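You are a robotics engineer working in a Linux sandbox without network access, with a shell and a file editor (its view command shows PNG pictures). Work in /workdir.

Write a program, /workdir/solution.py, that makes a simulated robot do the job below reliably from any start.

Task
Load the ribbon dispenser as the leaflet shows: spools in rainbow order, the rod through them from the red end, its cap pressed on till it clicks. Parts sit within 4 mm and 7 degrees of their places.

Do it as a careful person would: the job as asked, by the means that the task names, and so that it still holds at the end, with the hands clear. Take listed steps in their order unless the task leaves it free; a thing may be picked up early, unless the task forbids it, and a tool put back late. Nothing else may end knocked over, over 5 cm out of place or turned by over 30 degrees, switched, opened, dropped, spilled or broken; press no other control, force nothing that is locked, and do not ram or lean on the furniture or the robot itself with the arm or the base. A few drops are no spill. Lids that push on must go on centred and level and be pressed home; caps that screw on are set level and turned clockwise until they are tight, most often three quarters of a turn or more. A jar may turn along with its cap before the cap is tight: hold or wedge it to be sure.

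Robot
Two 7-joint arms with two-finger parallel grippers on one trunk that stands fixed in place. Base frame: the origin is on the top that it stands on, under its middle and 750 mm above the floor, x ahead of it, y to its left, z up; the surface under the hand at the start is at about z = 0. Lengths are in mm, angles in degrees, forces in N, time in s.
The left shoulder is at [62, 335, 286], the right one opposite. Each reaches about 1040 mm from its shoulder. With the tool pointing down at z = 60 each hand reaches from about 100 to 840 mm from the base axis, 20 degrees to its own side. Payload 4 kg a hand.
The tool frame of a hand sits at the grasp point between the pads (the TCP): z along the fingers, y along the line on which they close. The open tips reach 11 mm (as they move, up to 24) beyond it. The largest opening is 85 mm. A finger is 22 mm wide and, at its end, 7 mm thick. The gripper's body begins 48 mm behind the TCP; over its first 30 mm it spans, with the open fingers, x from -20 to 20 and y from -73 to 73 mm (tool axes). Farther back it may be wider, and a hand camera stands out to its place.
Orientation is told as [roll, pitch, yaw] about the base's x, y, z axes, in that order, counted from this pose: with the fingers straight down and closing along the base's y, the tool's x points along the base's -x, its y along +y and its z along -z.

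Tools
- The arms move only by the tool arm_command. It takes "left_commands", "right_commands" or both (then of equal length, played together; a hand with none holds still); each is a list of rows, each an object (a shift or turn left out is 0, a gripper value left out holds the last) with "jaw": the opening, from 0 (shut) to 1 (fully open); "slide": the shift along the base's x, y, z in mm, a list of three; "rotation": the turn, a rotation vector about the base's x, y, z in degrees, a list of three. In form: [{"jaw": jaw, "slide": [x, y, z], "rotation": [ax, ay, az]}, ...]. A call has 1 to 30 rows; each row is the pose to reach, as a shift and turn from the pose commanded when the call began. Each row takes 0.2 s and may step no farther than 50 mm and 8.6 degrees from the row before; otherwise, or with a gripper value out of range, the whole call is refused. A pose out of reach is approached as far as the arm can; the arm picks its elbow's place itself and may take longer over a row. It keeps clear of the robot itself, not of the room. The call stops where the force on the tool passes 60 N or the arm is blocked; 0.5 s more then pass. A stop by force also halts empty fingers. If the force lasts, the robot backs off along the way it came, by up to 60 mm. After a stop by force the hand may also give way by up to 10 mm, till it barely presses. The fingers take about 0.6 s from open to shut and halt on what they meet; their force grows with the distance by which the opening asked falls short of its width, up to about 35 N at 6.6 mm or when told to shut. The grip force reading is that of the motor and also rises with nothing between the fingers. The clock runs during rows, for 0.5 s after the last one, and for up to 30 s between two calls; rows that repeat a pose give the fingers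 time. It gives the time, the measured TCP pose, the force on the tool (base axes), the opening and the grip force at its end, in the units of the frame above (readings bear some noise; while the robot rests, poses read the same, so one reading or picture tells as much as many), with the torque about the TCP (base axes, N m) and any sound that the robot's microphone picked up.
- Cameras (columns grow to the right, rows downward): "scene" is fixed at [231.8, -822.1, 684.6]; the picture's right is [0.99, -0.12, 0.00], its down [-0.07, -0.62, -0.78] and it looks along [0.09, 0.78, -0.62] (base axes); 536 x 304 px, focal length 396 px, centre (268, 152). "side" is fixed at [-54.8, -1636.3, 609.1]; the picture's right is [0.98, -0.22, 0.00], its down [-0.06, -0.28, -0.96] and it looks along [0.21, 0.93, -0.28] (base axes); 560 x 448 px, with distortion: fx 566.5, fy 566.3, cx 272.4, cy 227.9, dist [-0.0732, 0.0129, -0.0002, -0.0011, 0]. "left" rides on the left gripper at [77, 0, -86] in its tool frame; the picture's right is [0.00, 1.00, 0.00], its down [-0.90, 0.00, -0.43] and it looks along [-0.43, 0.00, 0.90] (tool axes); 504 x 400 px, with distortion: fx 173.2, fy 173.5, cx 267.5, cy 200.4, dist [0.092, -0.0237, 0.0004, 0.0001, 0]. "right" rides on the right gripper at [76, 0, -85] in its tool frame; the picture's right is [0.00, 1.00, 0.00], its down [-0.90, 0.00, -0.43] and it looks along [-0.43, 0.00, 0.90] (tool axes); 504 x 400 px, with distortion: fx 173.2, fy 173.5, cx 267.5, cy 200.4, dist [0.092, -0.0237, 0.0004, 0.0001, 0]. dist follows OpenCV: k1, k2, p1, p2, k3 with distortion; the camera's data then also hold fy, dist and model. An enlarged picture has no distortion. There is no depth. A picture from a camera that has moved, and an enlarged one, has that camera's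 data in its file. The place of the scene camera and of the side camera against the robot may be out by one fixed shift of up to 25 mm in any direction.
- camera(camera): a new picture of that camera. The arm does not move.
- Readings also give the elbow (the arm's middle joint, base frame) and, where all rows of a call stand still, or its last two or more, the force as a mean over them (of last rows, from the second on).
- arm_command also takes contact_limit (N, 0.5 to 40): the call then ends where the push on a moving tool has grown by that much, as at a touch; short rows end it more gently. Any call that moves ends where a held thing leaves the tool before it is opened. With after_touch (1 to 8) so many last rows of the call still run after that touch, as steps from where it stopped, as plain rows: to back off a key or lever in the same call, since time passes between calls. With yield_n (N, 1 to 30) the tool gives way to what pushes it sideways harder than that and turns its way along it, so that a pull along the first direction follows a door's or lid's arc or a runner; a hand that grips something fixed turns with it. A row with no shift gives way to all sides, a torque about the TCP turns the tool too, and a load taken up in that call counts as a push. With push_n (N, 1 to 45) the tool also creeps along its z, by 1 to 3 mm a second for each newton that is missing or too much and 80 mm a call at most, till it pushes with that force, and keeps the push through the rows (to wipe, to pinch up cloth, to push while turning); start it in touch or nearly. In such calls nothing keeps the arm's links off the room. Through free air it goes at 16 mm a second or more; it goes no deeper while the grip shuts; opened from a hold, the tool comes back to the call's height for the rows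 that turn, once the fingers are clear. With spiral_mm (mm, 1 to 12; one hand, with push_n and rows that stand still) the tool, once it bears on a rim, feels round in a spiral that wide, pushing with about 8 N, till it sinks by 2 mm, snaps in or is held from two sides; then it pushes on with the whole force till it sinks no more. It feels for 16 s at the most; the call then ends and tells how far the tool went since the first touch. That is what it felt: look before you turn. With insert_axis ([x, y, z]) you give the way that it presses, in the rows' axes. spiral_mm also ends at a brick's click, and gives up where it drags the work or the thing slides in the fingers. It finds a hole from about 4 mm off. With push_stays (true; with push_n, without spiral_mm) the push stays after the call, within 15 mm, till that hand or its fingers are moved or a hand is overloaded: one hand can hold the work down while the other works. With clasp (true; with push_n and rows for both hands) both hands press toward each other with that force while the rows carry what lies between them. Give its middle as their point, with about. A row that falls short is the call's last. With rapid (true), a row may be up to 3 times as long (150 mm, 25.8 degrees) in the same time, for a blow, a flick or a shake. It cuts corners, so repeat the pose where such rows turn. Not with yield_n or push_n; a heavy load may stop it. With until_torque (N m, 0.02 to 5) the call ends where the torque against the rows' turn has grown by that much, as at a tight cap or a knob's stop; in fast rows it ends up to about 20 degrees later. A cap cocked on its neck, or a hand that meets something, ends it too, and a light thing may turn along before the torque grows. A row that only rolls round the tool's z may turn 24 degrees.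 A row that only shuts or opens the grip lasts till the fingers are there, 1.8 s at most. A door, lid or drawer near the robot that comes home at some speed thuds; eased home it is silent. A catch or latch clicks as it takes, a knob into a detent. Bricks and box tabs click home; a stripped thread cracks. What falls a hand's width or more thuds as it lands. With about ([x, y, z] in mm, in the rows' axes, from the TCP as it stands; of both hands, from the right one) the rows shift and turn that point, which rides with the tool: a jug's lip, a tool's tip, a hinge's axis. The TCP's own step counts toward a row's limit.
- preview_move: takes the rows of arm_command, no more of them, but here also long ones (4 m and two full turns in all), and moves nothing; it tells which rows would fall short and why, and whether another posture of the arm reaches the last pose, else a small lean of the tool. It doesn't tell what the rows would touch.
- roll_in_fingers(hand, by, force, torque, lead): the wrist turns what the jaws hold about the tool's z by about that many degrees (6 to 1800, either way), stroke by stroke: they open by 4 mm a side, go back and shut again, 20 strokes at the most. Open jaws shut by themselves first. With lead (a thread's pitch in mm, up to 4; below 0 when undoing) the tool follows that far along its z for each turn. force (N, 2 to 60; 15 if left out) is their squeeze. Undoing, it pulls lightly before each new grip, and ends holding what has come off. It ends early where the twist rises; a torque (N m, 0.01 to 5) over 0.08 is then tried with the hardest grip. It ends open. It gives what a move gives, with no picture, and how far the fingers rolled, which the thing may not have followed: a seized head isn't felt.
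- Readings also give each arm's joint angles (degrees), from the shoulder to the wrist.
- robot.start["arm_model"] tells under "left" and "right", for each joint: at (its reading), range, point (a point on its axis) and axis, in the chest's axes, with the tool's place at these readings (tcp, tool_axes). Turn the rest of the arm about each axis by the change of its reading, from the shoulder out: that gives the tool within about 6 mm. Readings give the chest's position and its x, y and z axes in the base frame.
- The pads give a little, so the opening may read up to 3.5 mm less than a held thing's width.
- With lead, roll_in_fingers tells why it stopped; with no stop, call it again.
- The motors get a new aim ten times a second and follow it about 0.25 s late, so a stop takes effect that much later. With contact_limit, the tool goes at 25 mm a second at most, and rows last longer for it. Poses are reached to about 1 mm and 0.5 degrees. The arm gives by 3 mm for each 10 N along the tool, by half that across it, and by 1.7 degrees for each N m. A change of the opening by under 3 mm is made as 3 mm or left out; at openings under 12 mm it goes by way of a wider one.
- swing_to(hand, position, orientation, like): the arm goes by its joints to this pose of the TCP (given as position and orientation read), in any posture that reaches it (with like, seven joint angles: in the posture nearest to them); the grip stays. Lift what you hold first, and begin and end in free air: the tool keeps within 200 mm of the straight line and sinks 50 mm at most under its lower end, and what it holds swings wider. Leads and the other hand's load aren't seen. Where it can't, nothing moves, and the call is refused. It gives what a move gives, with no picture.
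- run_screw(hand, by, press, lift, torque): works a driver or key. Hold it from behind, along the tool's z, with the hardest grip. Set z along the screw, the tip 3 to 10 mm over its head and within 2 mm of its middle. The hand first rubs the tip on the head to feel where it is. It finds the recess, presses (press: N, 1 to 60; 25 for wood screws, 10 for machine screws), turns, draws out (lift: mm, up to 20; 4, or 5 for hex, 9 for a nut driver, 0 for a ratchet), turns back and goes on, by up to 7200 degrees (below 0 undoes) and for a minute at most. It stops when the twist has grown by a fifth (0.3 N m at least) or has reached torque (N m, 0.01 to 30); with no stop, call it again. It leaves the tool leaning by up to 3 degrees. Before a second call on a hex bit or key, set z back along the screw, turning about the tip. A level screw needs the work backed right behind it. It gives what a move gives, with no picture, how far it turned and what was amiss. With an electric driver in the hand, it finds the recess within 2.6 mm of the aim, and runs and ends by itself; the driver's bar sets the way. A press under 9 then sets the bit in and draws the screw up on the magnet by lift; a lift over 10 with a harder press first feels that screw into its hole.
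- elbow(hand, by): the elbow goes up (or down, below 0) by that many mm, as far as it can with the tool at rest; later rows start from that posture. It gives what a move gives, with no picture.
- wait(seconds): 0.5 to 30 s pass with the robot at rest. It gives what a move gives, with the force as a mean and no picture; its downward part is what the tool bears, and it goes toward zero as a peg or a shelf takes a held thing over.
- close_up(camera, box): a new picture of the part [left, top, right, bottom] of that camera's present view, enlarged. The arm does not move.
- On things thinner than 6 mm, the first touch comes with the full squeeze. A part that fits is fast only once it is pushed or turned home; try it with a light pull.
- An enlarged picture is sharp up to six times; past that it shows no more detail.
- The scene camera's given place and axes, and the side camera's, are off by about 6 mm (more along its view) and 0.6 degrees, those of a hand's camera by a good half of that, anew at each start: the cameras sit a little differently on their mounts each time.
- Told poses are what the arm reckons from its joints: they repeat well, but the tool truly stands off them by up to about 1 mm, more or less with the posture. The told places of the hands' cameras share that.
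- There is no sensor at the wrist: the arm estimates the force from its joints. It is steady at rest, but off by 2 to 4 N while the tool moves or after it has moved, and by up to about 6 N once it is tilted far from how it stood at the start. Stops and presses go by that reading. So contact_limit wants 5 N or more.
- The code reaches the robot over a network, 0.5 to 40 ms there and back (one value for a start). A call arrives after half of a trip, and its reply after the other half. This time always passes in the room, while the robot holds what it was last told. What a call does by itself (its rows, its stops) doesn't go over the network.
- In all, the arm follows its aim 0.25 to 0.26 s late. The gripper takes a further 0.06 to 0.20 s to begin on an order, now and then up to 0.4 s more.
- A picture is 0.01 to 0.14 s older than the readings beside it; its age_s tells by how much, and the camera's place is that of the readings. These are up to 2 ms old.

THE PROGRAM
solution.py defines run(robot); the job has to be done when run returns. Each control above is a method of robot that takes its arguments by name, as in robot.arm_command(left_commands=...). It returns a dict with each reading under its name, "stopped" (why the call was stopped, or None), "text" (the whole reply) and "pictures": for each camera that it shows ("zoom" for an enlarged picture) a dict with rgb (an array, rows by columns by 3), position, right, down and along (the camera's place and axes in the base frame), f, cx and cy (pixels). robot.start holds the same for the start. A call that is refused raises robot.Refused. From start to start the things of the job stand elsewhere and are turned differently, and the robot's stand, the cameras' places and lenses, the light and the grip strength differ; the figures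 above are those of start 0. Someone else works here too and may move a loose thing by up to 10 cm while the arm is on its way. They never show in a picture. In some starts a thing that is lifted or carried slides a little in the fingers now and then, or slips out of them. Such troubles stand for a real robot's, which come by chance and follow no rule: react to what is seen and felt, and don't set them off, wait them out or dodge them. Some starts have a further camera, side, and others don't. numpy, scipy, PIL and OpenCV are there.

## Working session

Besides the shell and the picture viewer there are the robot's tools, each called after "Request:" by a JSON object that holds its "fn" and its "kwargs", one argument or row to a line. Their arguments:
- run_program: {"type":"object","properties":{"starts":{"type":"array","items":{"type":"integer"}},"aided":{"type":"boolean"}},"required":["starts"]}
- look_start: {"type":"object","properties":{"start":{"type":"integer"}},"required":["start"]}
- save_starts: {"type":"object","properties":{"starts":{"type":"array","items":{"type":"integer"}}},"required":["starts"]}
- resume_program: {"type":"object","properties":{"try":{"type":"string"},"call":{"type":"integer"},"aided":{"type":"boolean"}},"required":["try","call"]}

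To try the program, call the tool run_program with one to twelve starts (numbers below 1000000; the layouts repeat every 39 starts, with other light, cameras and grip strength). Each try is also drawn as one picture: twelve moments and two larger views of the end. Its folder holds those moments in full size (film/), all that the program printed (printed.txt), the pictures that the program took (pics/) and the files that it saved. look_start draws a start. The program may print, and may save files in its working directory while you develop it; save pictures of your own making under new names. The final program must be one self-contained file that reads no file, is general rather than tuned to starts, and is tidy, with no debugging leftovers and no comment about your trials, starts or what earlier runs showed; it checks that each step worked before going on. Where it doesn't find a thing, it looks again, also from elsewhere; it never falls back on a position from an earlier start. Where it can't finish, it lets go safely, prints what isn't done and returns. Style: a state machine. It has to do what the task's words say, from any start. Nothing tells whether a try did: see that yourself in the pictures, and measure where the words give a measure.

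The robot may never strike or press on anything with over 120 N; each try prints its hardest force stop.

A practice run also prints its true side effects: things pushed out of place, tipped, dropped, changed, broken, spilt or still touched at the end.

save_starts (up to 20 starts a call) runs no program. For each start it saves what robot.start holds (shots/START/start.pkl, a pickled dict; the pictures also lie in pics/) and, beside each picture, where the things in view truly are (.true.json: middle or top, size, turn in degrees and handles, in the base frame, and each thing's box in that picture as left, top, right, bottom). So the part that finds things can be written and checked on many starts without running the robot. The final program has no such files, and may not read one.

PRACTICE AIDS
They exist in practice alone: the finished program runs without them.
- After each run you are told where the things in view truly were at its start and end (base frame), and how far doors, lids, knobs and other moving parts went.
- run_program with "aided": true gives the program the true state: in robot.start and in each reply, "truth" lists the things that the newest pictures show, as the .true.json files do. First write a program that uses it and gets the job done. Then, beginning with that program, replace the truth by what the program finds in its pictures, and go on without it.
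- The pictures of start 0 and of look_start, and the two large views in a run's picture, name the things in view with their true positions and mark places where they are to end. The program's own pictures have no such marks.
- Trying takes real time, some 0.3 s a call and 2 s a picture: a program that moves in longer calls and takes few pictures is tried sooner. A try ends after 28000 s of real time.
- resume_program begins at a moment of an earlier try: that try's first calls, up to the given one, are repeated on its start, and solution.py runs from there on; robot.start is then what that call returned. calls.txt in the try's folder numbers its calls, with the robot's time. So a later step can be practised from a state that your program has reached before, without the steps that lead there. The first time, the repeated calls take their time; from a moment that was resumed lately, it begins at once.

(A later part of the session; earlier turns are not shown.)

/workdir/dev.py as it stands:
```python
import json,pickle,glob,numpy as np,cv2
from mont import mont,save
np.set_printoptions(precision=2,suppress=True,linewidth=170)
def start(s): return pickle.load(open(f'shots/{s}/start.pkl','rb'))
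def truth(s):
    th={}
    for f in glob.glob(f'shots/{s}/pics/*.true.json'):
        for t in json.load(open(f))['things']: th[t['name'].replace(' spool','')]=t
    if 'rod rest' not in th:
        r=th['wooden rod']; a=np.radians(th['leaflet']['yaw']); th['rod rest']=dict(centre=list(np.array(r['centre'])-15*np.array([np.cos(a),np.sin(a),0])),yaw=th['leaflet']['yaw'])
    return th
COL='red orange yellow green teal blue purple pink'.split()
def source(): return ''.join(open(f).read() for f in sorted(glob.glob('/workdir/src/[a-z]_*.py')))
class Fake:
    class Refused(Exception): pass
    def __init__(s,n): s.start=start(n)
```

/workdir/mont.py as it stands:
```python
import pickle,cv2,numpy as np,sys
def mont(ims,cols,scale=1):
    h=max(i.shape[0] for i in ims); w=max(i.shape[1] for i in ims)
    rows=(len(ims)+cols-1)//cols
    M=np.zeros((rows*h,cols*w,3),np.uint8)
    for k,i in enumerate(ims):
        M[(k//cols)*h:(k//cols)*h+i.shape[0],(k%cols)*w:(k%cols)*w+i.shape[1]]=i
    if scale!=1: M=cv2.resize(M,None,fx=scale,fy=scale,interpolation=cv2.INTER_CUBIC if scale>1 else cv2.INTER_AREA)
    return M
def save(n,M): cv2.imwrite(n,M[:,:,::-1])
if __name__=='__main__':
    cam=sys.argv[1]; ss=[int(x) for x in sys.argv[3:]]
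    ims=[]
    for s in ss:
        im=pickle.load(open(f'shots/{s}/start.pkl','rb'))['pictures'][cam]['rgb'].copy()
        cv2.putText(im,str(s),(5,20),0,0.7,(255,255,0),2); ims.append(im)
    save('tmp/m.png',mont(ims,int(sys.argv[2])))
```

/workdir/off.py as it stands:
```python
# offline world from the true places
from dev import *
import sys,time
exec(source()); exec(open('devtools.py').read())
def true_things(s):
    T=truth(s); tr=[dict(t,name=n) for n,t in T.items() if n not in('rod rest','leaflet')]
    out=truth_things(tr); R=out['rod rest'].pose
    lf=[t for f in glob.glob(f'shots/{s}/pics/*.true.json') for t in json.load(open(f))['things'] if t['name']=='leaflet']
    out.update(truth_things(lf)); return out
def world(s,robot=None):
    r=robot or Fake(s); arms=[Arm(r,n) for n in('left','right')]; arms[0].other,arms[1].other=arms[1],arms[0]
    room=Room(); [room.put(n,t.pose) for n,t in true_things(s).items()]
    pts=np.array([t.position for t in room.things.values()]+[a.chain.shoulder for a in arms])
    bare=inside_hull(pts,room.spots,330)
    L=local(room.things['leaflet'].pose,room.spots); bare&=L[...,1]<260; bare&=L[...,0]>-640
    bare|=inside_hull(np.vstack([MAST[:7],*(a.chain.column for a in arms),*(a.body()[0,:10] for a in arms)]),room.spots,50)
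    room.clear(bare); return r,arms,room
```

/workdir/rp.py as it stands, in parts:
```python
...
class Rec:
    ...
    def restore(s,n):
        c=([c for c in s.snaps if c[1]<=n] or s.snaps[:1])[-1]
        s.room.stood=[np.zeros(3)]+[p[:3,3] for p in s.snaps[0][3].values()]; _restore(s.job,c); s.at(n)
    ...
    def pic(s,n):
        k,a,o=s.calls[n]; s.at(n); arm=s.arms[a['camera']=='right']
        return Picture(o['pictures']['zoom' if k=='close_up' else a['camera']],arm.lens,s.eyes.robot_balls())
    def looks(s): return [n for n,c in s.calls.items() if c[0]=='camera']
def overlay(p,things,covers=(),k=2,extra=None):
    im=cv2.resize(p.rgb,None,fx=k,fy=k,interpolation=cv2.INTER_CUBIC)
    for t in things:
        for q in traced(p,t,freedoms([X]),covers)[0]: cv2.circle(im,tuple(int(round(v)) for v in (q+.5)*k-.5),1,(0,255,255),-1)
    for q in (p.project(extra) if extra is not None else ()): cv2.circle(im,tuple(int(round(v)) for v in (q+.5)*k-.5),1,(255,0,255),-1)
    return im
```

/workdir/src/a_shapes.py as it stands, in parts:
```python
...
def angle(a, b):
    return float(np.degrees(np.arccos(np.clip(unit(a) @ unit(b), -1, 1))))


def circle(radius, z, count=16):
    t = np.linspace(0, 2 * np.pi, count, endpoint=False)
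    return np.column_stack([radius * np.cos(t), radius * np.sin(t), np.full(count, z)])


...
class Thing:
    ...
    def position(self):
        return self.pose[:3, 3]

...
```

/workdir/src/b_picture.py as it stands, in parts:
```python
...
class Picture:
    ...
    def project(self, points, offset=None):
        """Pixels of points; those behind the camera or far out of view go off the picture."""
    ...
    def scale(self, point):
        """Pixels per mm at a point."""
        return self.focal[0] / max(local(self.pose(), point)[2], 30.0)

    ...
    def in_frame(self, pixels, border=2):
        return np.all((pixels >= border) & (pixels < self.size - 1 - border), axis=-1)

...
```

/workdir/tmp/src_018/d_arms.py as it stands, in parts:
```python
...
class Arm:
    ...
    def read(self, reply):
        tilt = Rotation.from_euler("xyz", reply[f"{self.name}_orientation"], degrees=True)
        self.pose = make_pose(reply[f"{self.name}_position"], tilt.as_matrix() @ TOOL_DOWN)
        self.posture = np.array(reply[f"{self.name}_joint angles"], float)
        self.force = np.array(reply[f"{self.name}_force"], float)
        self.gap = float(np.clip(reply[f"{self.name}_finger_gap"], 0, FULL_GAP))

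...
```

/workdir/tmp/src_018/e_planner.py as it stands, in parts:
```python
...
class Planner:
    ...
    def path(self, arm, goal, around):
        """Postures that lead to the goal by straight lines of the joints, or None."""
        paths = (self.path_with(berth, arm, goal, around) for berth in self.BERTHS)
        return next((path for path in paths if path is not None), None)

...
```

Request:
{"fn": "run_program", "kwargs": {
  "starts": [60,61,62,63,64,65],
  "aided": true
}}

```text
start 60: the program ran to its end; ended at 391 s after 193 calls; force stops 0; side effects: rb yellow on the floor; picture: runs/020_start60/film.png
truly, at the start (base frame, mm): ribbon dispenser middle [462.0, 163.0, 29.0], turned 48.0 degrees; red spool middle [268.0, 88.0, 11.0], turned -49.0 degrees; orange spool middle [754.0, 82.0, 11.0], turned -100.0 degrees; yellow spool middle [385.0, 254.0, 11.0], turned -62.0 degrees; green spool middle [718.0, 204.0, 11.0], turned -151.0 degrees; teal spool middle [842.0, 287.0, 11.0], turned 90.0 degrees; blue spool middle [119.0, 189.0, 11.0], turned 6.0 degrees; purple spool middle [861.0, 43.0, 11.0], turned 165.0 degrees; pink spool middle [109.0, 10.0, 11.0], turned 137.0 degrees; wooden rod middle [552.0, -6.0, 28.0], turned 99.0 degrees; end cap middle [230.0, -68.0, 13.0], turned 92.0 degrees; leaflet middle [584.0, -201.0, 133.0], turned -171.0 degrees; rod rest middle [567.0, -3.0, 15.0], turned -171.0 degrees
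truly, at the end (base frame, mm): ribbon dispenser middle [461.0, 162.0, 29.0], turned 48.0 degrees; red spool middle [396.0, 91.0, 40.0], turned -42.0 degrees; orange spool middle [414.0, 111.0, 39.0], turned -42.0 degrees; yellow spool middle [415.0, 722.0, -739.0], turned 79.0 degrees; green spool middle [718.0, 204.0, 11.0], turned -151.0 degrees; teal spool middle [842.0, 287.0, 11.0], turned 90.0 degrees; blue spool middle [119.0, 189.0, 11.0], turned 6.0 degrees; purple spool middle [861.0, 43.0, 11.0], turned 165.0 degrees; pink spool middle [109.0, 10.0, 11.0], turned 137.0 degrees; wooden rod middle [552.0, -6.0, 28.0], turned 99.0 degrees; end cap middle [230.0, -68.0, 13.0], turned 92.0 degrees; leaflet middle [584.0, -201.0, 133.0], turned -171.0 degrees; rod rest middle [567.0, -3.0, 15.0], turned -171.0 degrees; flameless candle middle [-144.0, -76.0, 32.0], turned -169.0 degrees
seat (red): test drop
seat (yellow): test drop
Not done: yellow, green, teal, blue, purple, pink, rod, cap
t=391 calls=193 wall=281
peak MB 318 (-1, -1) (-1, -1) (-1, -1)

start 61: the program ran to its end; ended at 701 s after 390 calls; force stops 0; side effects: none; picture: runs/020_start61/film.png
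truly, at the start (base frame, mm): ribbon dispenser middle [288.0, -154.0, 29.0], turned -76.0 degrees; red spool middle [335.0, -508.0, 11.0], turned -164.0 degrees; orange spool middle [342.0, 105.0, 11.0], turned 103.0 degrees; yellow spool middle [456.0, -334.0, 11.0], turned 149.0 degrees; green spool middle [283.0, 164.0, 11.0], turned -153.0 degrees; teal spool middle [474.0, 202.0, 11.0], turned -41.0 degrees; blue spool middle [177.0, -295.0, 11.0], turned 30.0 degrees; purple spool middle [194.0, 135.0, 11.0], turned 172.0 degrees; pink spool middle [478.0, -549.0, 11.0], turned 64.0 degrees; wooden rod middle [400.0, -126.0, 28.0], turned -166.0 degrees; end cap middle [383.0, -428.0, 13.0], turned -140.0 degrees; leaflet middle [592.0, -78.0, 133.0], turned -76.0 degrees; flameless candle middle [500.0, -780.0, 32.0], turned -79.0 degrees; candle cup middle [402.0, -799.0, 9.0], turned -79.0 degrees; corner post middle [456.0, -891.0, 80.0], turned 11.0 degrees; corner post middle [397.0, -902.0, 80.0], turned -79.0 degrees
truly, at the end (base frame, mm): ribbon dispenser middle [289.0, -153.0, 29.0], turned -76.0 degrees; red spool middle [267.0, -60.0, 39.0], turned -166.0 degrees; orange spool middle [273.0, -87.0, 39.0], turned 14.0 degrees; yellow spool middle [280.0, -113.0, 39.0], turned 14.0 degrees; green spool middle [286.0, -140.0, 39.0], turned 14.0 degrees; teal spool middle [293.0, -167.0, 39.0], turned -166.0 degrees; blue spool middle [299.0, -193.0, 40.0], turned -166.0 degrees; purple spool middle [306.0, -220.0, 39.0], turned 14.0 degrees; pink spool middle [312.0, -248.0, 39.0], turned -166.0 degrees; wooden rod middle [288.0, -148.0, 39.0], turned -166.0 degrees; end cap middle [321.0, -284.0, 39.0], turned 14.0 degrees; rod rest middle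 [397.0, -111.0, 15.0], turned -75.0 degrees; leaflet middle [592.0, -78.0, 133.0], turned -76.0 degrees
seat (yellow): test drop
seat (teal): test drop
seat (purple): test drop
seat (pink): test drop
aim (rod): test drop
brace (cap): test drop
Done: the spools are in rainbow order, the rod is through them and its cap is on.
t=701 calls=383 wall=544
peak MB 388 (-1, -1) (-1, -1) (-1, -1)

start 62: the program ran to its end; ended at 651 s after 362 calls; force stops 0; side effects: none; picture: runs/020_start62/film.png
truly, at the start (base frame, mm): ribbon dispenser middle [284.0, 3.0, 29.0], turned -90.0 degrees; red spool middle [486.0, -294.0, 11.0], turned -83.0 degrees; orange spool middle [465.0, 269.0, 11.0], turned 63.0 degrees; yellow spool middle [195.0, -350.0, 11.0], turned -97.0 degrees; green spool middle [290.0, 378.0, 11.0], turned 154.0 degrees; teal spool middle [322.0, 264.0, 11.0], turned 124.0 degrees; blue spool middle [358.0, -294.0, 11.0], turned -31.0 degrees; purple spool middle [157.0, 153.0, 11.0], turned 113.0 degrees; pink spool middle [308.0, -215.0, 11.0], turned -80.0 degrees; wooden rod middle [399.0, 3.0, 28.0], turned 180.0 degrees; end cap middle [238.0, -244.0, 13.0], turned -57.0 degrees; leaflet middle [597.0, 2.0, 133.0], turned -90.0 degrees; rod rest middle [399.0, 18.0, 15.0], turned -90.0 degrees
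truly, at the end (base frame, mm): ribbon dispenser middle [286.0, 3.0, 29.0], turned -91.0 degrees; red spool middle [287.0, 99.0, 39.0], turned 179.0 degrees; orange spool middle [286.0, 71.0, 39.0], turned -1.0 degrees; yellow spool middle [286.0, 44.0, 39.0], turned 179.0 degrees; green spool middle [286.0, 16.0, 39.0], turned -1.0 degrees; teal spool middle [285.0, -11.0, 39.0], turned 179.0 degrees; blue spool middle [285.0, -38.0, 39.0], turned -1.0 degrees; purple spool middle [285.0, -65.0, 39.0], turned 179.0 degrees; pink spool middle [284.0, -93.0, 39.0], turned -1.0 degrees; wooden rod middle [285.0, 8.0, 39.0], turned 179.0 degrees; end cap middle [283.0, -131.0, 39.0], turned 179.0 degrees; rod rest middle [399.0, 18.0, 15.0], turned -90.0 degrees; leaflet middle [597.0, 2.0, 133.0], turned -90.0 degrees; flameless candle middle [501.0, -639.0, 32.0], turned -79.0 degrees; corner post middle [456.0, -749.0, 80.0], turned 11.0 degrees; candle cup middle [402.0, -658.0, 9.0], turned -79.0 degrees
seat (red): test drop
fetch (orange): stopped in row 4 (right hand): the held thing left the tool; the commanded pose is now the measured one
seat (yellow): test drop
seat (teal): test drop
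seat (purple): test drop
seat (pink): test drop
brace (cap): test drop
Done: the spools are in rainbow order, the rod is through them and its cap is on.
t=651 calls=362 wall=510
peak MB 304 (-1, -1) (-1, -1) (-1, -1)

start 63: the program ran to its end; ended at 259 s after 137 calls; force stops 0; side effects: rb red on the floor; picture: runs/020_start63/film.png
truly, at the start (base frame, mm): ribbon dispenser middle [494.0, 98.0, 29.0], turned -164.0 degrees; red spool middle [410.0, 218.0, 11.0], turned 65.0 degrees; orange spool middle [889.0, 180.0, 11.0], turned -134.0 degrees; yellow spool middle [111.0, 8.0, 11.0], turned 160.0 degrees; green spool middle [752.0, 312.0, 11.0], turned 117.0 degrees; teal spool middle [936.0, 95.0, 11.0], turned 26.0 degrees; blue spool middle [228.0, -94.0, 11.0], turned -74.0 degrees; purple spool middle [704.0, 140.0, 11.0], turned -67.0 degrees; pink spool middle [268.0, 4.0, 11.0], turned 107.0 degrees; wooden rod middle [526.0, -14.0, 28.0], turned 106.0 degrees; end cap middle [330.0, 173.0, 13.0], turned 118.0 degrees; leaflet middle [580.0, -204.0, 133.0], turned -164.0 degrees; rod rest middle [540.0, -9.0, 15.0], turned -164.0 degrees
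truly, at the end (base frame, mm): ribbon dispenser middle [404.0, 130.0, 29.0], turned -163.0 degrees; red spool middle [443.0, 566.0, -739.0], turned -153.0 degrees; orange spool middle [889.0, 180.0, 11.0], turned -134.0 degrees; yellow spool middle [111.0, 8.0, 11.0], turned 160.0 degrees; green spool middle [752.0, 312.0, 11.0], turned 117.0 degrees; teal spool middle [936.0, 95.0, 11.0], turned 26.0 degrees; blue spool middle [228.0, -94.0, 11.0], turned -74.0 degrees; purple spool middle [704.0, 140.0, 11.0], turned -67.0 degrees; pink spool middle [268.0, 4.0, 11.0], turned 107.0 degrees; wooden rod middle [526.0, -14.0, 28.0], turned 106.0 degrees; end cap middle [330.0, 173.0, 13.0], turned 118.0 degrees; rod rest middle [540.0, -9.0, 15.0], turned -164.0 degrees; leaflet middle [580.0, -204.0, 133.0], turned -164.0 degrees
fetch (red): stopped in row 3 (right hand): the force on the tool changed by as much as was asked; the commanded pose now lies on the row's line, as far along as the tool got
find_label (red): test drop
Not done: red, orange, yellow, green, teal, blue, purple, pink, rod, cap
t=259 calls=136 wall=198
peak MB 332 (-1, -1) (-1, -1) (-1, -1)

start 64: the program ran to its end; ended at 781 s after 445 calls; force stops 0; side effects: none; picture: runs/020_start64/film.png
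truly, at the start (base frame, mm): ribbon dispenser middle [268.0, -148.0, 29.0], turned -85.0 degrees; red spool middle [394.0, -377.0, 11.0], turned -129.0 degrees; orange spool middle [303.0, 238.0, 11.0], turned -48.0 degrees; yellow spool middle [234.0, -487.0, 11.0], turned -69.0 degrees; green spool middle [169.0, 22.0, 11.0], turned -169.0 degrees; teal spool middle [155.0, 149.0, 11.0], turned 135.0 degrees; blue spool middle [299.0, -563.0, 11.0], turned -166.0 degrees; purple spool middle [324.0, 41.0, 11.0], turned -105.0 degrees; pink spool middle [463.0, -463.0, 11.0], turned 121.0 degrees; wooden rod middle [383.0, -137.0, 28.0], turned -175.0 degrees; end cap middle [166.0, -290.0, 13.0], turned 135.0 degrees; leaflet middle [580.0, -119.0, 133.0], turned -85.0 degrees; flameless candle middle [465.0, -815.0, 32.0], turned -79.0 degrees; rod rest middle [381.0, -122.0, 15.0], turned -85.0 degrees; candle cup middle [367.0, -835.0, 9.0], turned -79.0 degrees; corner post middle [421.0, -926.0, 80.0], turned 11.0 degrees
truly, at the end (base frame, mm): ribbon dispenser middle [250.0, -124.0, 29.0], turned -85.0 degrees; red spool middle [243.0, -29.0, 39.0], turned 5.0 degrees; orange spool middle [245.0, -56.0, 39.0], turned 5.0 degrees; yellow spool middle [247.0, -83.0, 39.0], turned 5.0 degrees; green spool middle [249.0, -111.0, 39.0], turned -175.0 degrees; teal spool middle [251.0, -139.0, 40.0], turned -175.0 degrees; blue spool middle [254.0, -165.0, 39.0], turned 5.0 degrees; purple spool middle [256.0, -192.0, 39.0], turned 5.0 degrees; pink spool middle [258.0, -220.0, 39.0], turned -175.0 degrees; wooden rod middle [250.0, -119.0, 39.0], turned -175.0 degrees; end cap middle [102.0, -284.0, 13.0], turned 138.0 degrees; rod rest middle [381.0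, -123.0, 15.0], turned -84.0 degrees; leaflet middle [580.0, -119.0, 133.0], turned -85.0 degrees
seat (red): test drop
seat (yellow): test drop
seat (teal): test drop
seat (purple): test drop
seat (pink): test drop
brace (cap): test drop
fetch (cap): no arm has a free way there
fetch (cap): no arm has a free way there
fetch (cap): no arm has a free way there
fetch (cap): no arm has a free way there
fetch (cap): no arm has a free way there
fetch (cap): no arm has a free way there
fetch (cap): no arm has a free way there
fetch (cap): no arm has a free way there
fetch (cap): no arm has a free way there
Not done: cap
t=780 calls=442 wall=594
peak MB 380 (-1, -1) (-1, -1) (-1, -1)

start 65: the program ran to its end; ended at 779 s after 412 calls; force stops 0; side effects: none; picture: runs/020_start65/film.png
truly, at the start (base frame, mm): ribbon dispenser middle [494.0, 119.0, 29.0], turned -162.0 degrees; red spool middle [254.0, 94.0, 11.0], turned -120.0 degrees; orange spool middle [772.0, 166.0, 11.0], turned 27.0 degrees; yellow spool middle [78.0, 94.0, 11.0], turned -75.0 degrees; green spool middle [396.0, 216.0, 11.0], turned 131.0 degrees; teal spool middle [820.0, 91.0, 11.0], turned -170.0 degrees; blue spool middle [271.0, 253.0, 11.0], turned -20.0 degrees; purple spool middle [638.0, 272.0, 11.0], turned -150.0 degrees; pink spool middle [176.0, -58.0, 11.0], turned -146.0 degrees; wooden rod middle [530.0, 9.0, 28.0], turned 108.0 degrees; end cap middle [314.0, 128.0, 13.0], turned -4.0 degrees; rod rest middle [544.0, 14.0, 15.0], turned -162.0 degrees; leaflet middle [592.0, -179.0, 133.0], turned -162.0 degrees
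truly, at the end (base frame, mm): ribbon dispenser middle [495.0, 117.0, 29.0], turned -163.0 degrees; red spool middle [587.0, 146.0, 39.0], turned -73.0 degrees; orange spool middle [560.0, 137.0, 39.0], turned -73.0 degrees; yellow spool middle [535.0, 130.0, 39.0], turned 107.0 degrees; green spool middle [508.0, 121.0, 39.0], turned 107.0 degrees; teal spool middle [481.0, 113.0, 39.0], turned -73.0 degrees; blue spool middle [456.0, 105.0, 40.0], turned -73.0 degrees; purple spool middle [429.0, 97.0, 40.0], turned -73.0 degrees; pink spool middle [402.0, 89.0, 39.0], turned 107.0 degrees; wooden rod middle [500.0, 119.0, 39.0], turned 107.0 degrees; end cap middle [367.0, 78.0, 39.0], turned 107.0 degrees; rod rest middle [544.0, 14.0, 15.0], turned -162.0 degrees; leaflet middle [592.0, -179.0, 133.0], turned -162.0 degrees
seat (red): test drop
seat (yellow): test drop
seat (teal): test drop
seat (purple): test drop
seat (pink): test drop
aim (rod): test drop
brace (cap): test drop
Done: the spools are in rainbow order, the rod is through them and its cap is on.
t=779 calls=405 wall=657
peak MB 430 (-1, -1) (-1, -1) (-1, -1)
```

```bash
cd /workdir && cat > tmp/drops.py <<'E'
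from rp import *
import glob,os
runs=sorted(os.path.basename(os.path.dirname(f)) for p in sys.argv[1:] for f in glob.glob(f'runs/{p}*/calls.pkl'))
for run in runs:
    L=open(f'runs/{run}/log.txt').read().split('\n')
    ev=[l for l in L if 'TEST DROP' in l or ('  ! ' in l and 'left the tool' in l and 'TEST' not in l)]
    if not ev: continue
    r=Rec(run); last=-9
    for l in ev:
        n=int(l.split('#')[1].split()[0])
        if n-last<3: continue
        last=n
        r.restore(n); arm=next((a for a in r.arms if a.load),None)
        if arm is None:
            part=r.job.part; arm=r.arms['right hand' in l]; c=Thing(part,arm.pose)
        else: c=arm.carried
        nm={'cap':'end cap','rod':'wooden rod'}.get(c.name,c.name+' spool')
        t=next((t for k in sorted(r.calls) if k>=n+2 for t in r.calls[k][2].get('truth',[]) if t['name']==nm),None)
        print(run,n,'T' if 'TEST' in l else r.calls[n][0][:5],c.name,c.position.round(),'tilt %.0f'%angle(c.axis,Z),'->',t and (t['centre'],t.get('tilt',0),'moved %.0f'%np.linalg.norm(np.array(t['centre'][:2])-c.position[:2])))
E
./py tmp/drops.py 015 017 018 019 020
```

```text
015_start10 87 swing green [312. 337. 224.] tilt 127 -> ([381.0, 367.0, 11.0], 0, 'moved 75')
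015_start10 242 arm_c cap [ 473. -454.   95.] tilt 135 -> ([467.0, -432.0, 12.0], 90, 'moved 23')
015_start10 266 arm_c cap [ 464. -446.   30.] tilt 135 -> ([505.0, -372.0, 12.0], 90, 'moved 84')
017_start10 71 swing yellow [ 534. -275.  104.] tilt 143 -> ([563.0, -312.0, 11.0], 180, 'moved 47')
017_start8 126 swing purple [328. 214. 126.] tilt 128 -> ([298.0, 236.0, 11.0], 0, 'moved 37')
017_start8 159 swing pink [ 210. -395.  122.] tilt 131 -> ([195.0, -373.0, 11.0], 0, 'moved 26')
018_start24 79 arm_c green [752. 310.  77.] tilt 0 -> ([750.0, 315.0, 11.0], 0, 'moved 5')
018_start25 61 arm_c yellow [ 234. -488.   76.] tilt 0 -> ([237.0, -483.0, 11.0], 0, 'moved 6')
018_start30 40 swing orange [146. 137. 121.] tilt 148 -> ([183.0, 194.0, 11.0], 0, 'moved 68')
018_start31 237 swing cap [ 139. -211.  109.] tilt 133 -> ([124.0, -260.0, 13.0], 180, 'moved 51')
018_start33 61 swing orange [720. 324.  98.] tilt 125 -> ([731.0, 333.0, 11.0], 0, 'moved 14')
018_start34 60 swing orange [ 180. -100.  116.] tilt 147 -> ([157.0, -83.0, 11.0], 180, 'moved 29')
018_start35 90 swing green [229.  95.  74.] tilt 4 -> ([225.0, 95.0, 11.0], 0, 'moved 4')
018_start35 195 swing pink [ 596. -538.  173.] tilt 140 -> ([605.0, -581.0, 11.0], 0, 'moved 43')
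019_start12 255 swing cap [ 342. -187.  328.] tilt 175 -> ([326.0, -224.0, 12.0], 90, 'moved 41')
019_start28 73 swing green [227. 104.  96.] tilt 124 -> ([232.0, 108.0, 11.0], 0, 'moved 6')
019_start33 191 swing blue [371. 256.  90.] tilt 175 -> ([382.0, 286.0, 11.0], 0, 'moved 32')
019_start33 219 arm_c purple [799. 147.  76.] tilt 0 -> ([799.0, 147.0, 11.0], 0, 'moved 0')
019_start34 257 swing cap [ 213. -299.  123.] tilt 138 -> ([163.0, -93.0, 15.0], 135, 'moved 212')
019_start45 274 swing cap [ 244. -349.   39.] tilt 43 -> ([178.0, -368.0, 12.0], 90, 'moved 69')
019_start53 101 swing teal [428.  96.  93.] tilt 140 -> ([422.0, 116.0, 11.0], 0, 'moved 21')
020_start60 34 T red [387. 101. 103.] tilt 90 -> ([411.0, 121.0, 42.0], 180, 'moved 31')
020_start60 94 T yellow [619. 585. 116.] tilt 23 -> ([415.0, 722.0, -739.0], 180, 'moved 246')
020_start61 63 T yellow [ 394. -251.  107.] tilt 25 -> ([407.0, -260.0, 11.0], 0, 'moved 16')
020_start61 121 T teal [445. 245. 115.] tilt 25 -> ([429.0, 238.0, 11.0], 0, 'moved 18')
020_start61 176 T purple [380. -98. 120.] tilt 42 -> ([327.0, -46.0, 25.0], 90, 'moved 74')
020_start61 207 T pink [ 540. -527.   92.] tilt 4 -> ([540.0, -526.0, 11.0], 0, 'moved 1')
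020_start61 246 T rod [420.  80. 166.] tilt 86 -> ([460.0, -39.0, 8.0], 92, 'moved 125')
020_start61 339 T cap [ 338. -381.   73.] tilt 43 -> ([342.0, -383.0, 13.0], 0, 'moved 5')
020_start62 26 T red [ 379. -268.  145.] tilt 38 -> ([395.0, -229.0, 11.0], 0, 'moved 42')
020_start62 56 arm_c orange [464. 269.  76.] tilt 0 -> ([465.0, 270.0, 11.0], 0, 'moved 2')
020_start62 90 T yellow [ 158. -202.   86.] tilt 34 -> ([186.0, -191.0, 11.0], 0, 'moved 30')
020_start62 143 T teal [263. 139. 166.] tilt 39 -> ([247.0, 179.0, 25.0], 90, 'moved 43')
020_start62 194 T purple [297. -26. 129.] tilt 94 -> ([349.0, -7.0, 25.0], 90, 'moved 55')
020_start62 240 T pink [ 222. -166.  121.] tilt 61 -> ([144.0, -113.0, 11.0], 180, 'moved 94')
020_start62 319 swing cap [ 251. -243.   70.] tilt 4 -> ([171.0, -272.0, 12.0], 90, 'moved 85')
020_start63 40 T red [463. 615. 157.] tilt 44 -> ([443.0, 566.0, -739.0], 0, 'moved 53')
020_start64 26 T red [ 378. -198.  133.] tilt 47 -> ([333.0, -145.0, 25.0], 90, 'moved 70')
020_start64 76 T yellow [ 227. -475.  191.] tilt 7 -> ([228.0, -473.0, 11.0], 0, 'moved 2')
020_start64 132 T teal [ 294. -150.  113.] tilt 87 -> ([365.0, -166.0, 26.0], 130, 'moved 72')
020_start64 208 T purple [393. -86. 219.] tilt 73 -> ([422.0, -89.0, 15.0], 10, 'moved 29')
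020_start64 264 T pink [ 566. -554.  100.] tilt 41 -> ([550.0, -586.0, 11.0], 0, 'moved 36')
020_start64 347 T cap [ 158. -282.  104.] tilt 42 -> ([102.0, -284.0, 13.0], 180, 'moved 56')
020_start65 26 T red [536. 175. 107.] tilt 81 -> ([449.0, 214.0, 25.0], 90, 'moved 96')
020_start65 75 T yellow [255. 184. 114.] tilt 33 -> ([284.0, 160.0, 11.0], 0, 'moved 38')
020_start65 130 T teal [546. 100. 127.] tilt 63 -> ([553.0, 56.0, 16.0], 169, 'moved 44')
020_start65 204 T purple [641. 136. 208.] tilt 74 -> ([692.0, 199.0, 11.0], 0, 'moved 82')
020_start65 239 T pink [643.  31. 178.] tilt 28 -> ([651.0, -29.0, 11.0], 180, 'moved 61')
020_start65 294 T rod [734.  90.  94.] tilt 86 -> ([617.0, 38.0, 28.0], 83, 'moved 128')
020_start65 364 T cap [261. 166.  82.] tilt 6 -> ([245.0, 165.0, 12.0], 90, 'moved 16')
```

```bash
cd /workdir && grep -n "" runs/020_start64/log.txt | sed -n '/TEST DROP cap/,$p' | cut -c1-150 | grep -v STATE | head -24; cat > tmp/h2.py <<'E'
from rp import *
from mont import *
r=Rec('020_start64'); ims=[]
for n in [n for n in r.looks() if n>347]:
    r.restore(n); p=r.pic(n); c=np.array([102,-284,13.])
    if p.in_frame(p.project(c),30) and p.scale(c)>.6:
        f=r.arms[1].chain.shoulder*(1,1,0)
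        im=overlay(p,[],(),2,np.vstack([f+circle(50,0,40),f+circle(60,0,20),f+circle(50,40,40)])); x,y=(p.project(c)*2).astype(int); im=im[max(y-200,0):y+200,max(x-250,0):x+250].copy(); cv2.putText(im,str(n),(5,20),0,0.7,(255,255,0),2); ims.append(im)
print(r.arms[1].chain.shoulder)
save('tmp/m.png',mont(ims[:6],3))
E
./py tmp/h2.py; cat sim.py
```

```text
255: 647.8 #347   ! TEST DROP cap [ 158.2 -282.1  103.7]
256: 650.4 #348 SETBACK test drop
258: 650.4 #348   LOSE cap [('dispenser', 0.24, 352), ('cap', 0.84, 114), ('cap', 0.74, 94)]
260: 652.3 #349   reach right 0.9 [ 287.1 -334.9  181.6] [-6.2  2.4 -7.4] dq 1
261: 652.3 #350   home? cap False ('cap', 0.16, 100) [0.4 0.3 0.7]
262: 652.3 #350   look cap:1.8 dis:0.5 | lost [] votes 14.8 leaf
264: 652.3 #350 SETBACK no arm has a free way there
267: 655.1 #352   look  | lost [] votes 14.8 leaf
268: 655.1 #353   look cap:2.5 | lost [] votes 14.8 leaf
270: 658.9 #354   reach left 1.6 [ 182.4 -229.   115.4] [-6.9 -2.4 -6.9] dq 2
271: 658.9 #355   look cap:2.2 dis:0.9 | lost [] votes 14.8 leaf
273: 658.9 #356 SETBACK no arm has a free way there
276: 663.9 #358   look  | lost [] votes 14.8 leaf
277: 663.9 #359   look cap:2.5 | lost [] votes 14.8 leaf
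279: 667.3 #360   reach left 2.0 [ 187.6 -249.2  122.1] [-5.1 -2.8 -8.1] dq 0
280: 667.3 #361   look cap:0.5 | lost [] votes 14.8 leaf
282: 667.3 #362 SETBACK no arm has a free way there
285: 671.6 #364   look  | lost [] votes 14.8 leaf
286: 671.6 #365   look cap:2.3 | lost [] votes 14.8 leaf
288: 675.0 #366   reach right 2.6 [ 211.  -321.2   87.9] [-8.1  1.7 -5.7] dq 1
289: 675.0 #367   look cap:1.2 dis:0.6 | lost [] votes 14.8 leaf
291: 675.0 #368 SETBACK no arm has a free way there
294: 675.0 #368   let go [2.  0.5 7.9]
295: 682.0 #373   look  | lost [] votes 14.8 leaf
[  60.3 -330.1  285.7]
# kinematic simulation of the whole job with perfect eyes: sim.py starts...
from off import *
import traceback
VERB='-v' in sys.argv
class Kin(Fake):
    def reply(s):
        o=dict(stopped=None,text='',heard='snap')
        for a in s.job.arms:
            p=a.chain.forward(s.q[a.name][None])[0][0]
            o.update({a.name+'_position':p[:3,3],a.name+'_orientation':Rotation.from_matrix(p[:3,:3]@TOOL_DOWN).as_euler('xyz',degrees=True),a.name+'_joint angles':s.q[a.name],a.name+'_force':np.zeros(3),a.name+'_finger_gap':s.g[a.name]})
        return o
    def swing_to(s,hand,position,orientation,like):
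        s.t+=2+np.abs(s.q[hand]-like).max()/40; s.q[hand]=np.array(like); return s.reply()
    def arm_command(s,**k):
        for a in s.job.arms:
            rows=k.get(a.name+'_commands')
            if not rows: continue
            p0=a.chain.forward(s.q[a.name][None])[0][0]; s.t+=.5+.2*len(rows)
            for r in rows:
                p=moved_by(p0,np.array([*r.get('slide',(0,0,0)),*r.get('rotation',(0,0,0))],float))
                s.q[a.name]=a.chain.follow(s.q[a.name][None],p[None],6)[0][0].clip(*a.chain.limits)
                if 'jaw' in r: s.g[a.name]=r['jaw']*85 or {'brace':24,'relocate':80}.get(s.state,WIDTHS[s.job.part])
        return s.reply()
def look(s,arm):
    p=copy(s.first[arm.name]); p.told=arm.pose@arm.mount; s.album=[*s.album[-5:],p]; s.confirmed=set(s.room.things)
    for n in list(s.room.lost): s.room.put(n,s.room.things[n].pose)
    return p
Eyes.look=look; Eyes.refer=lambda s,p:p; Eyes.close_up=lambda s,arm,*a:look(s,arm); Eyes.at_home=lambda *a:True; Eyes.rides_high=lambda *a:False
Eyes.measure_load=lambda *a:None; Eyes.measure_held_rod=lambda *a:None; Job.survey=lambda s:s.decide
def wrapstate(name):
    g=getattr(Job,name)
    def f(s):
        s.robot.state=name; s.robot.log.append(name+':'+str(s.part)[:3]); t=time.time()
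        try: return g(s)
        finally:
            if name in('aim','brace') and s.holder: s.robot.log.append(f'[{s.holder.name} {angle(s.holder.load.axis,Z):.0f}]')
            if VERB: print(name,s.part,'%.1fs'%(time.time()-t),[a.pose[:3,3] for a in s.arms])
    f.__name__=name; setattr(Job,name,f)
for n in 'search find_label inspect fetch set_down relocate seat aim thread brace press recover untangle give_up finish'.split(): wrapstate(n)
def make(n,skip=False):
    r=Kin(n); job=Job(r); r.job=job; r.q={a.name:a.posture for a in job.arms}; r.g=dict(left=85,right=85); r.t=0; r.log=[]
    room=world(n)[2]; job.room.__dict__.update(room.__dict__); job.eyes.label_votes=5
    if skip:
        for s in RAINBOW: job.room.fit(s,HOMES[s])
    return r,job
if __name__=='__main__':
    import io,contextlib
    for n in [int(a) for a in sys.argv[1:] if a.isdigit()]:
        r,job=make(n,'-s' in sys.argv); t=time.time(); out=io.StringIO()
        try:
            with contextlib.redirect_stdout(sys.stdout if VERB else out): job.run()
        except Exception: traceback.print_exc()
        odd=[x for x in r.log if x.split(':')[0] not in('fetch','seat','inspect','thread','finish','aim','brace','press')]
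        print(n,'t=%d cpu=%d'%(r.t,time.time()-t),' '.join(odd[:7]),'|',dict(Counter(l for l in out.getvalue().split('\n') if l and not l.startswith('Done'))) or '',flush=True)
```

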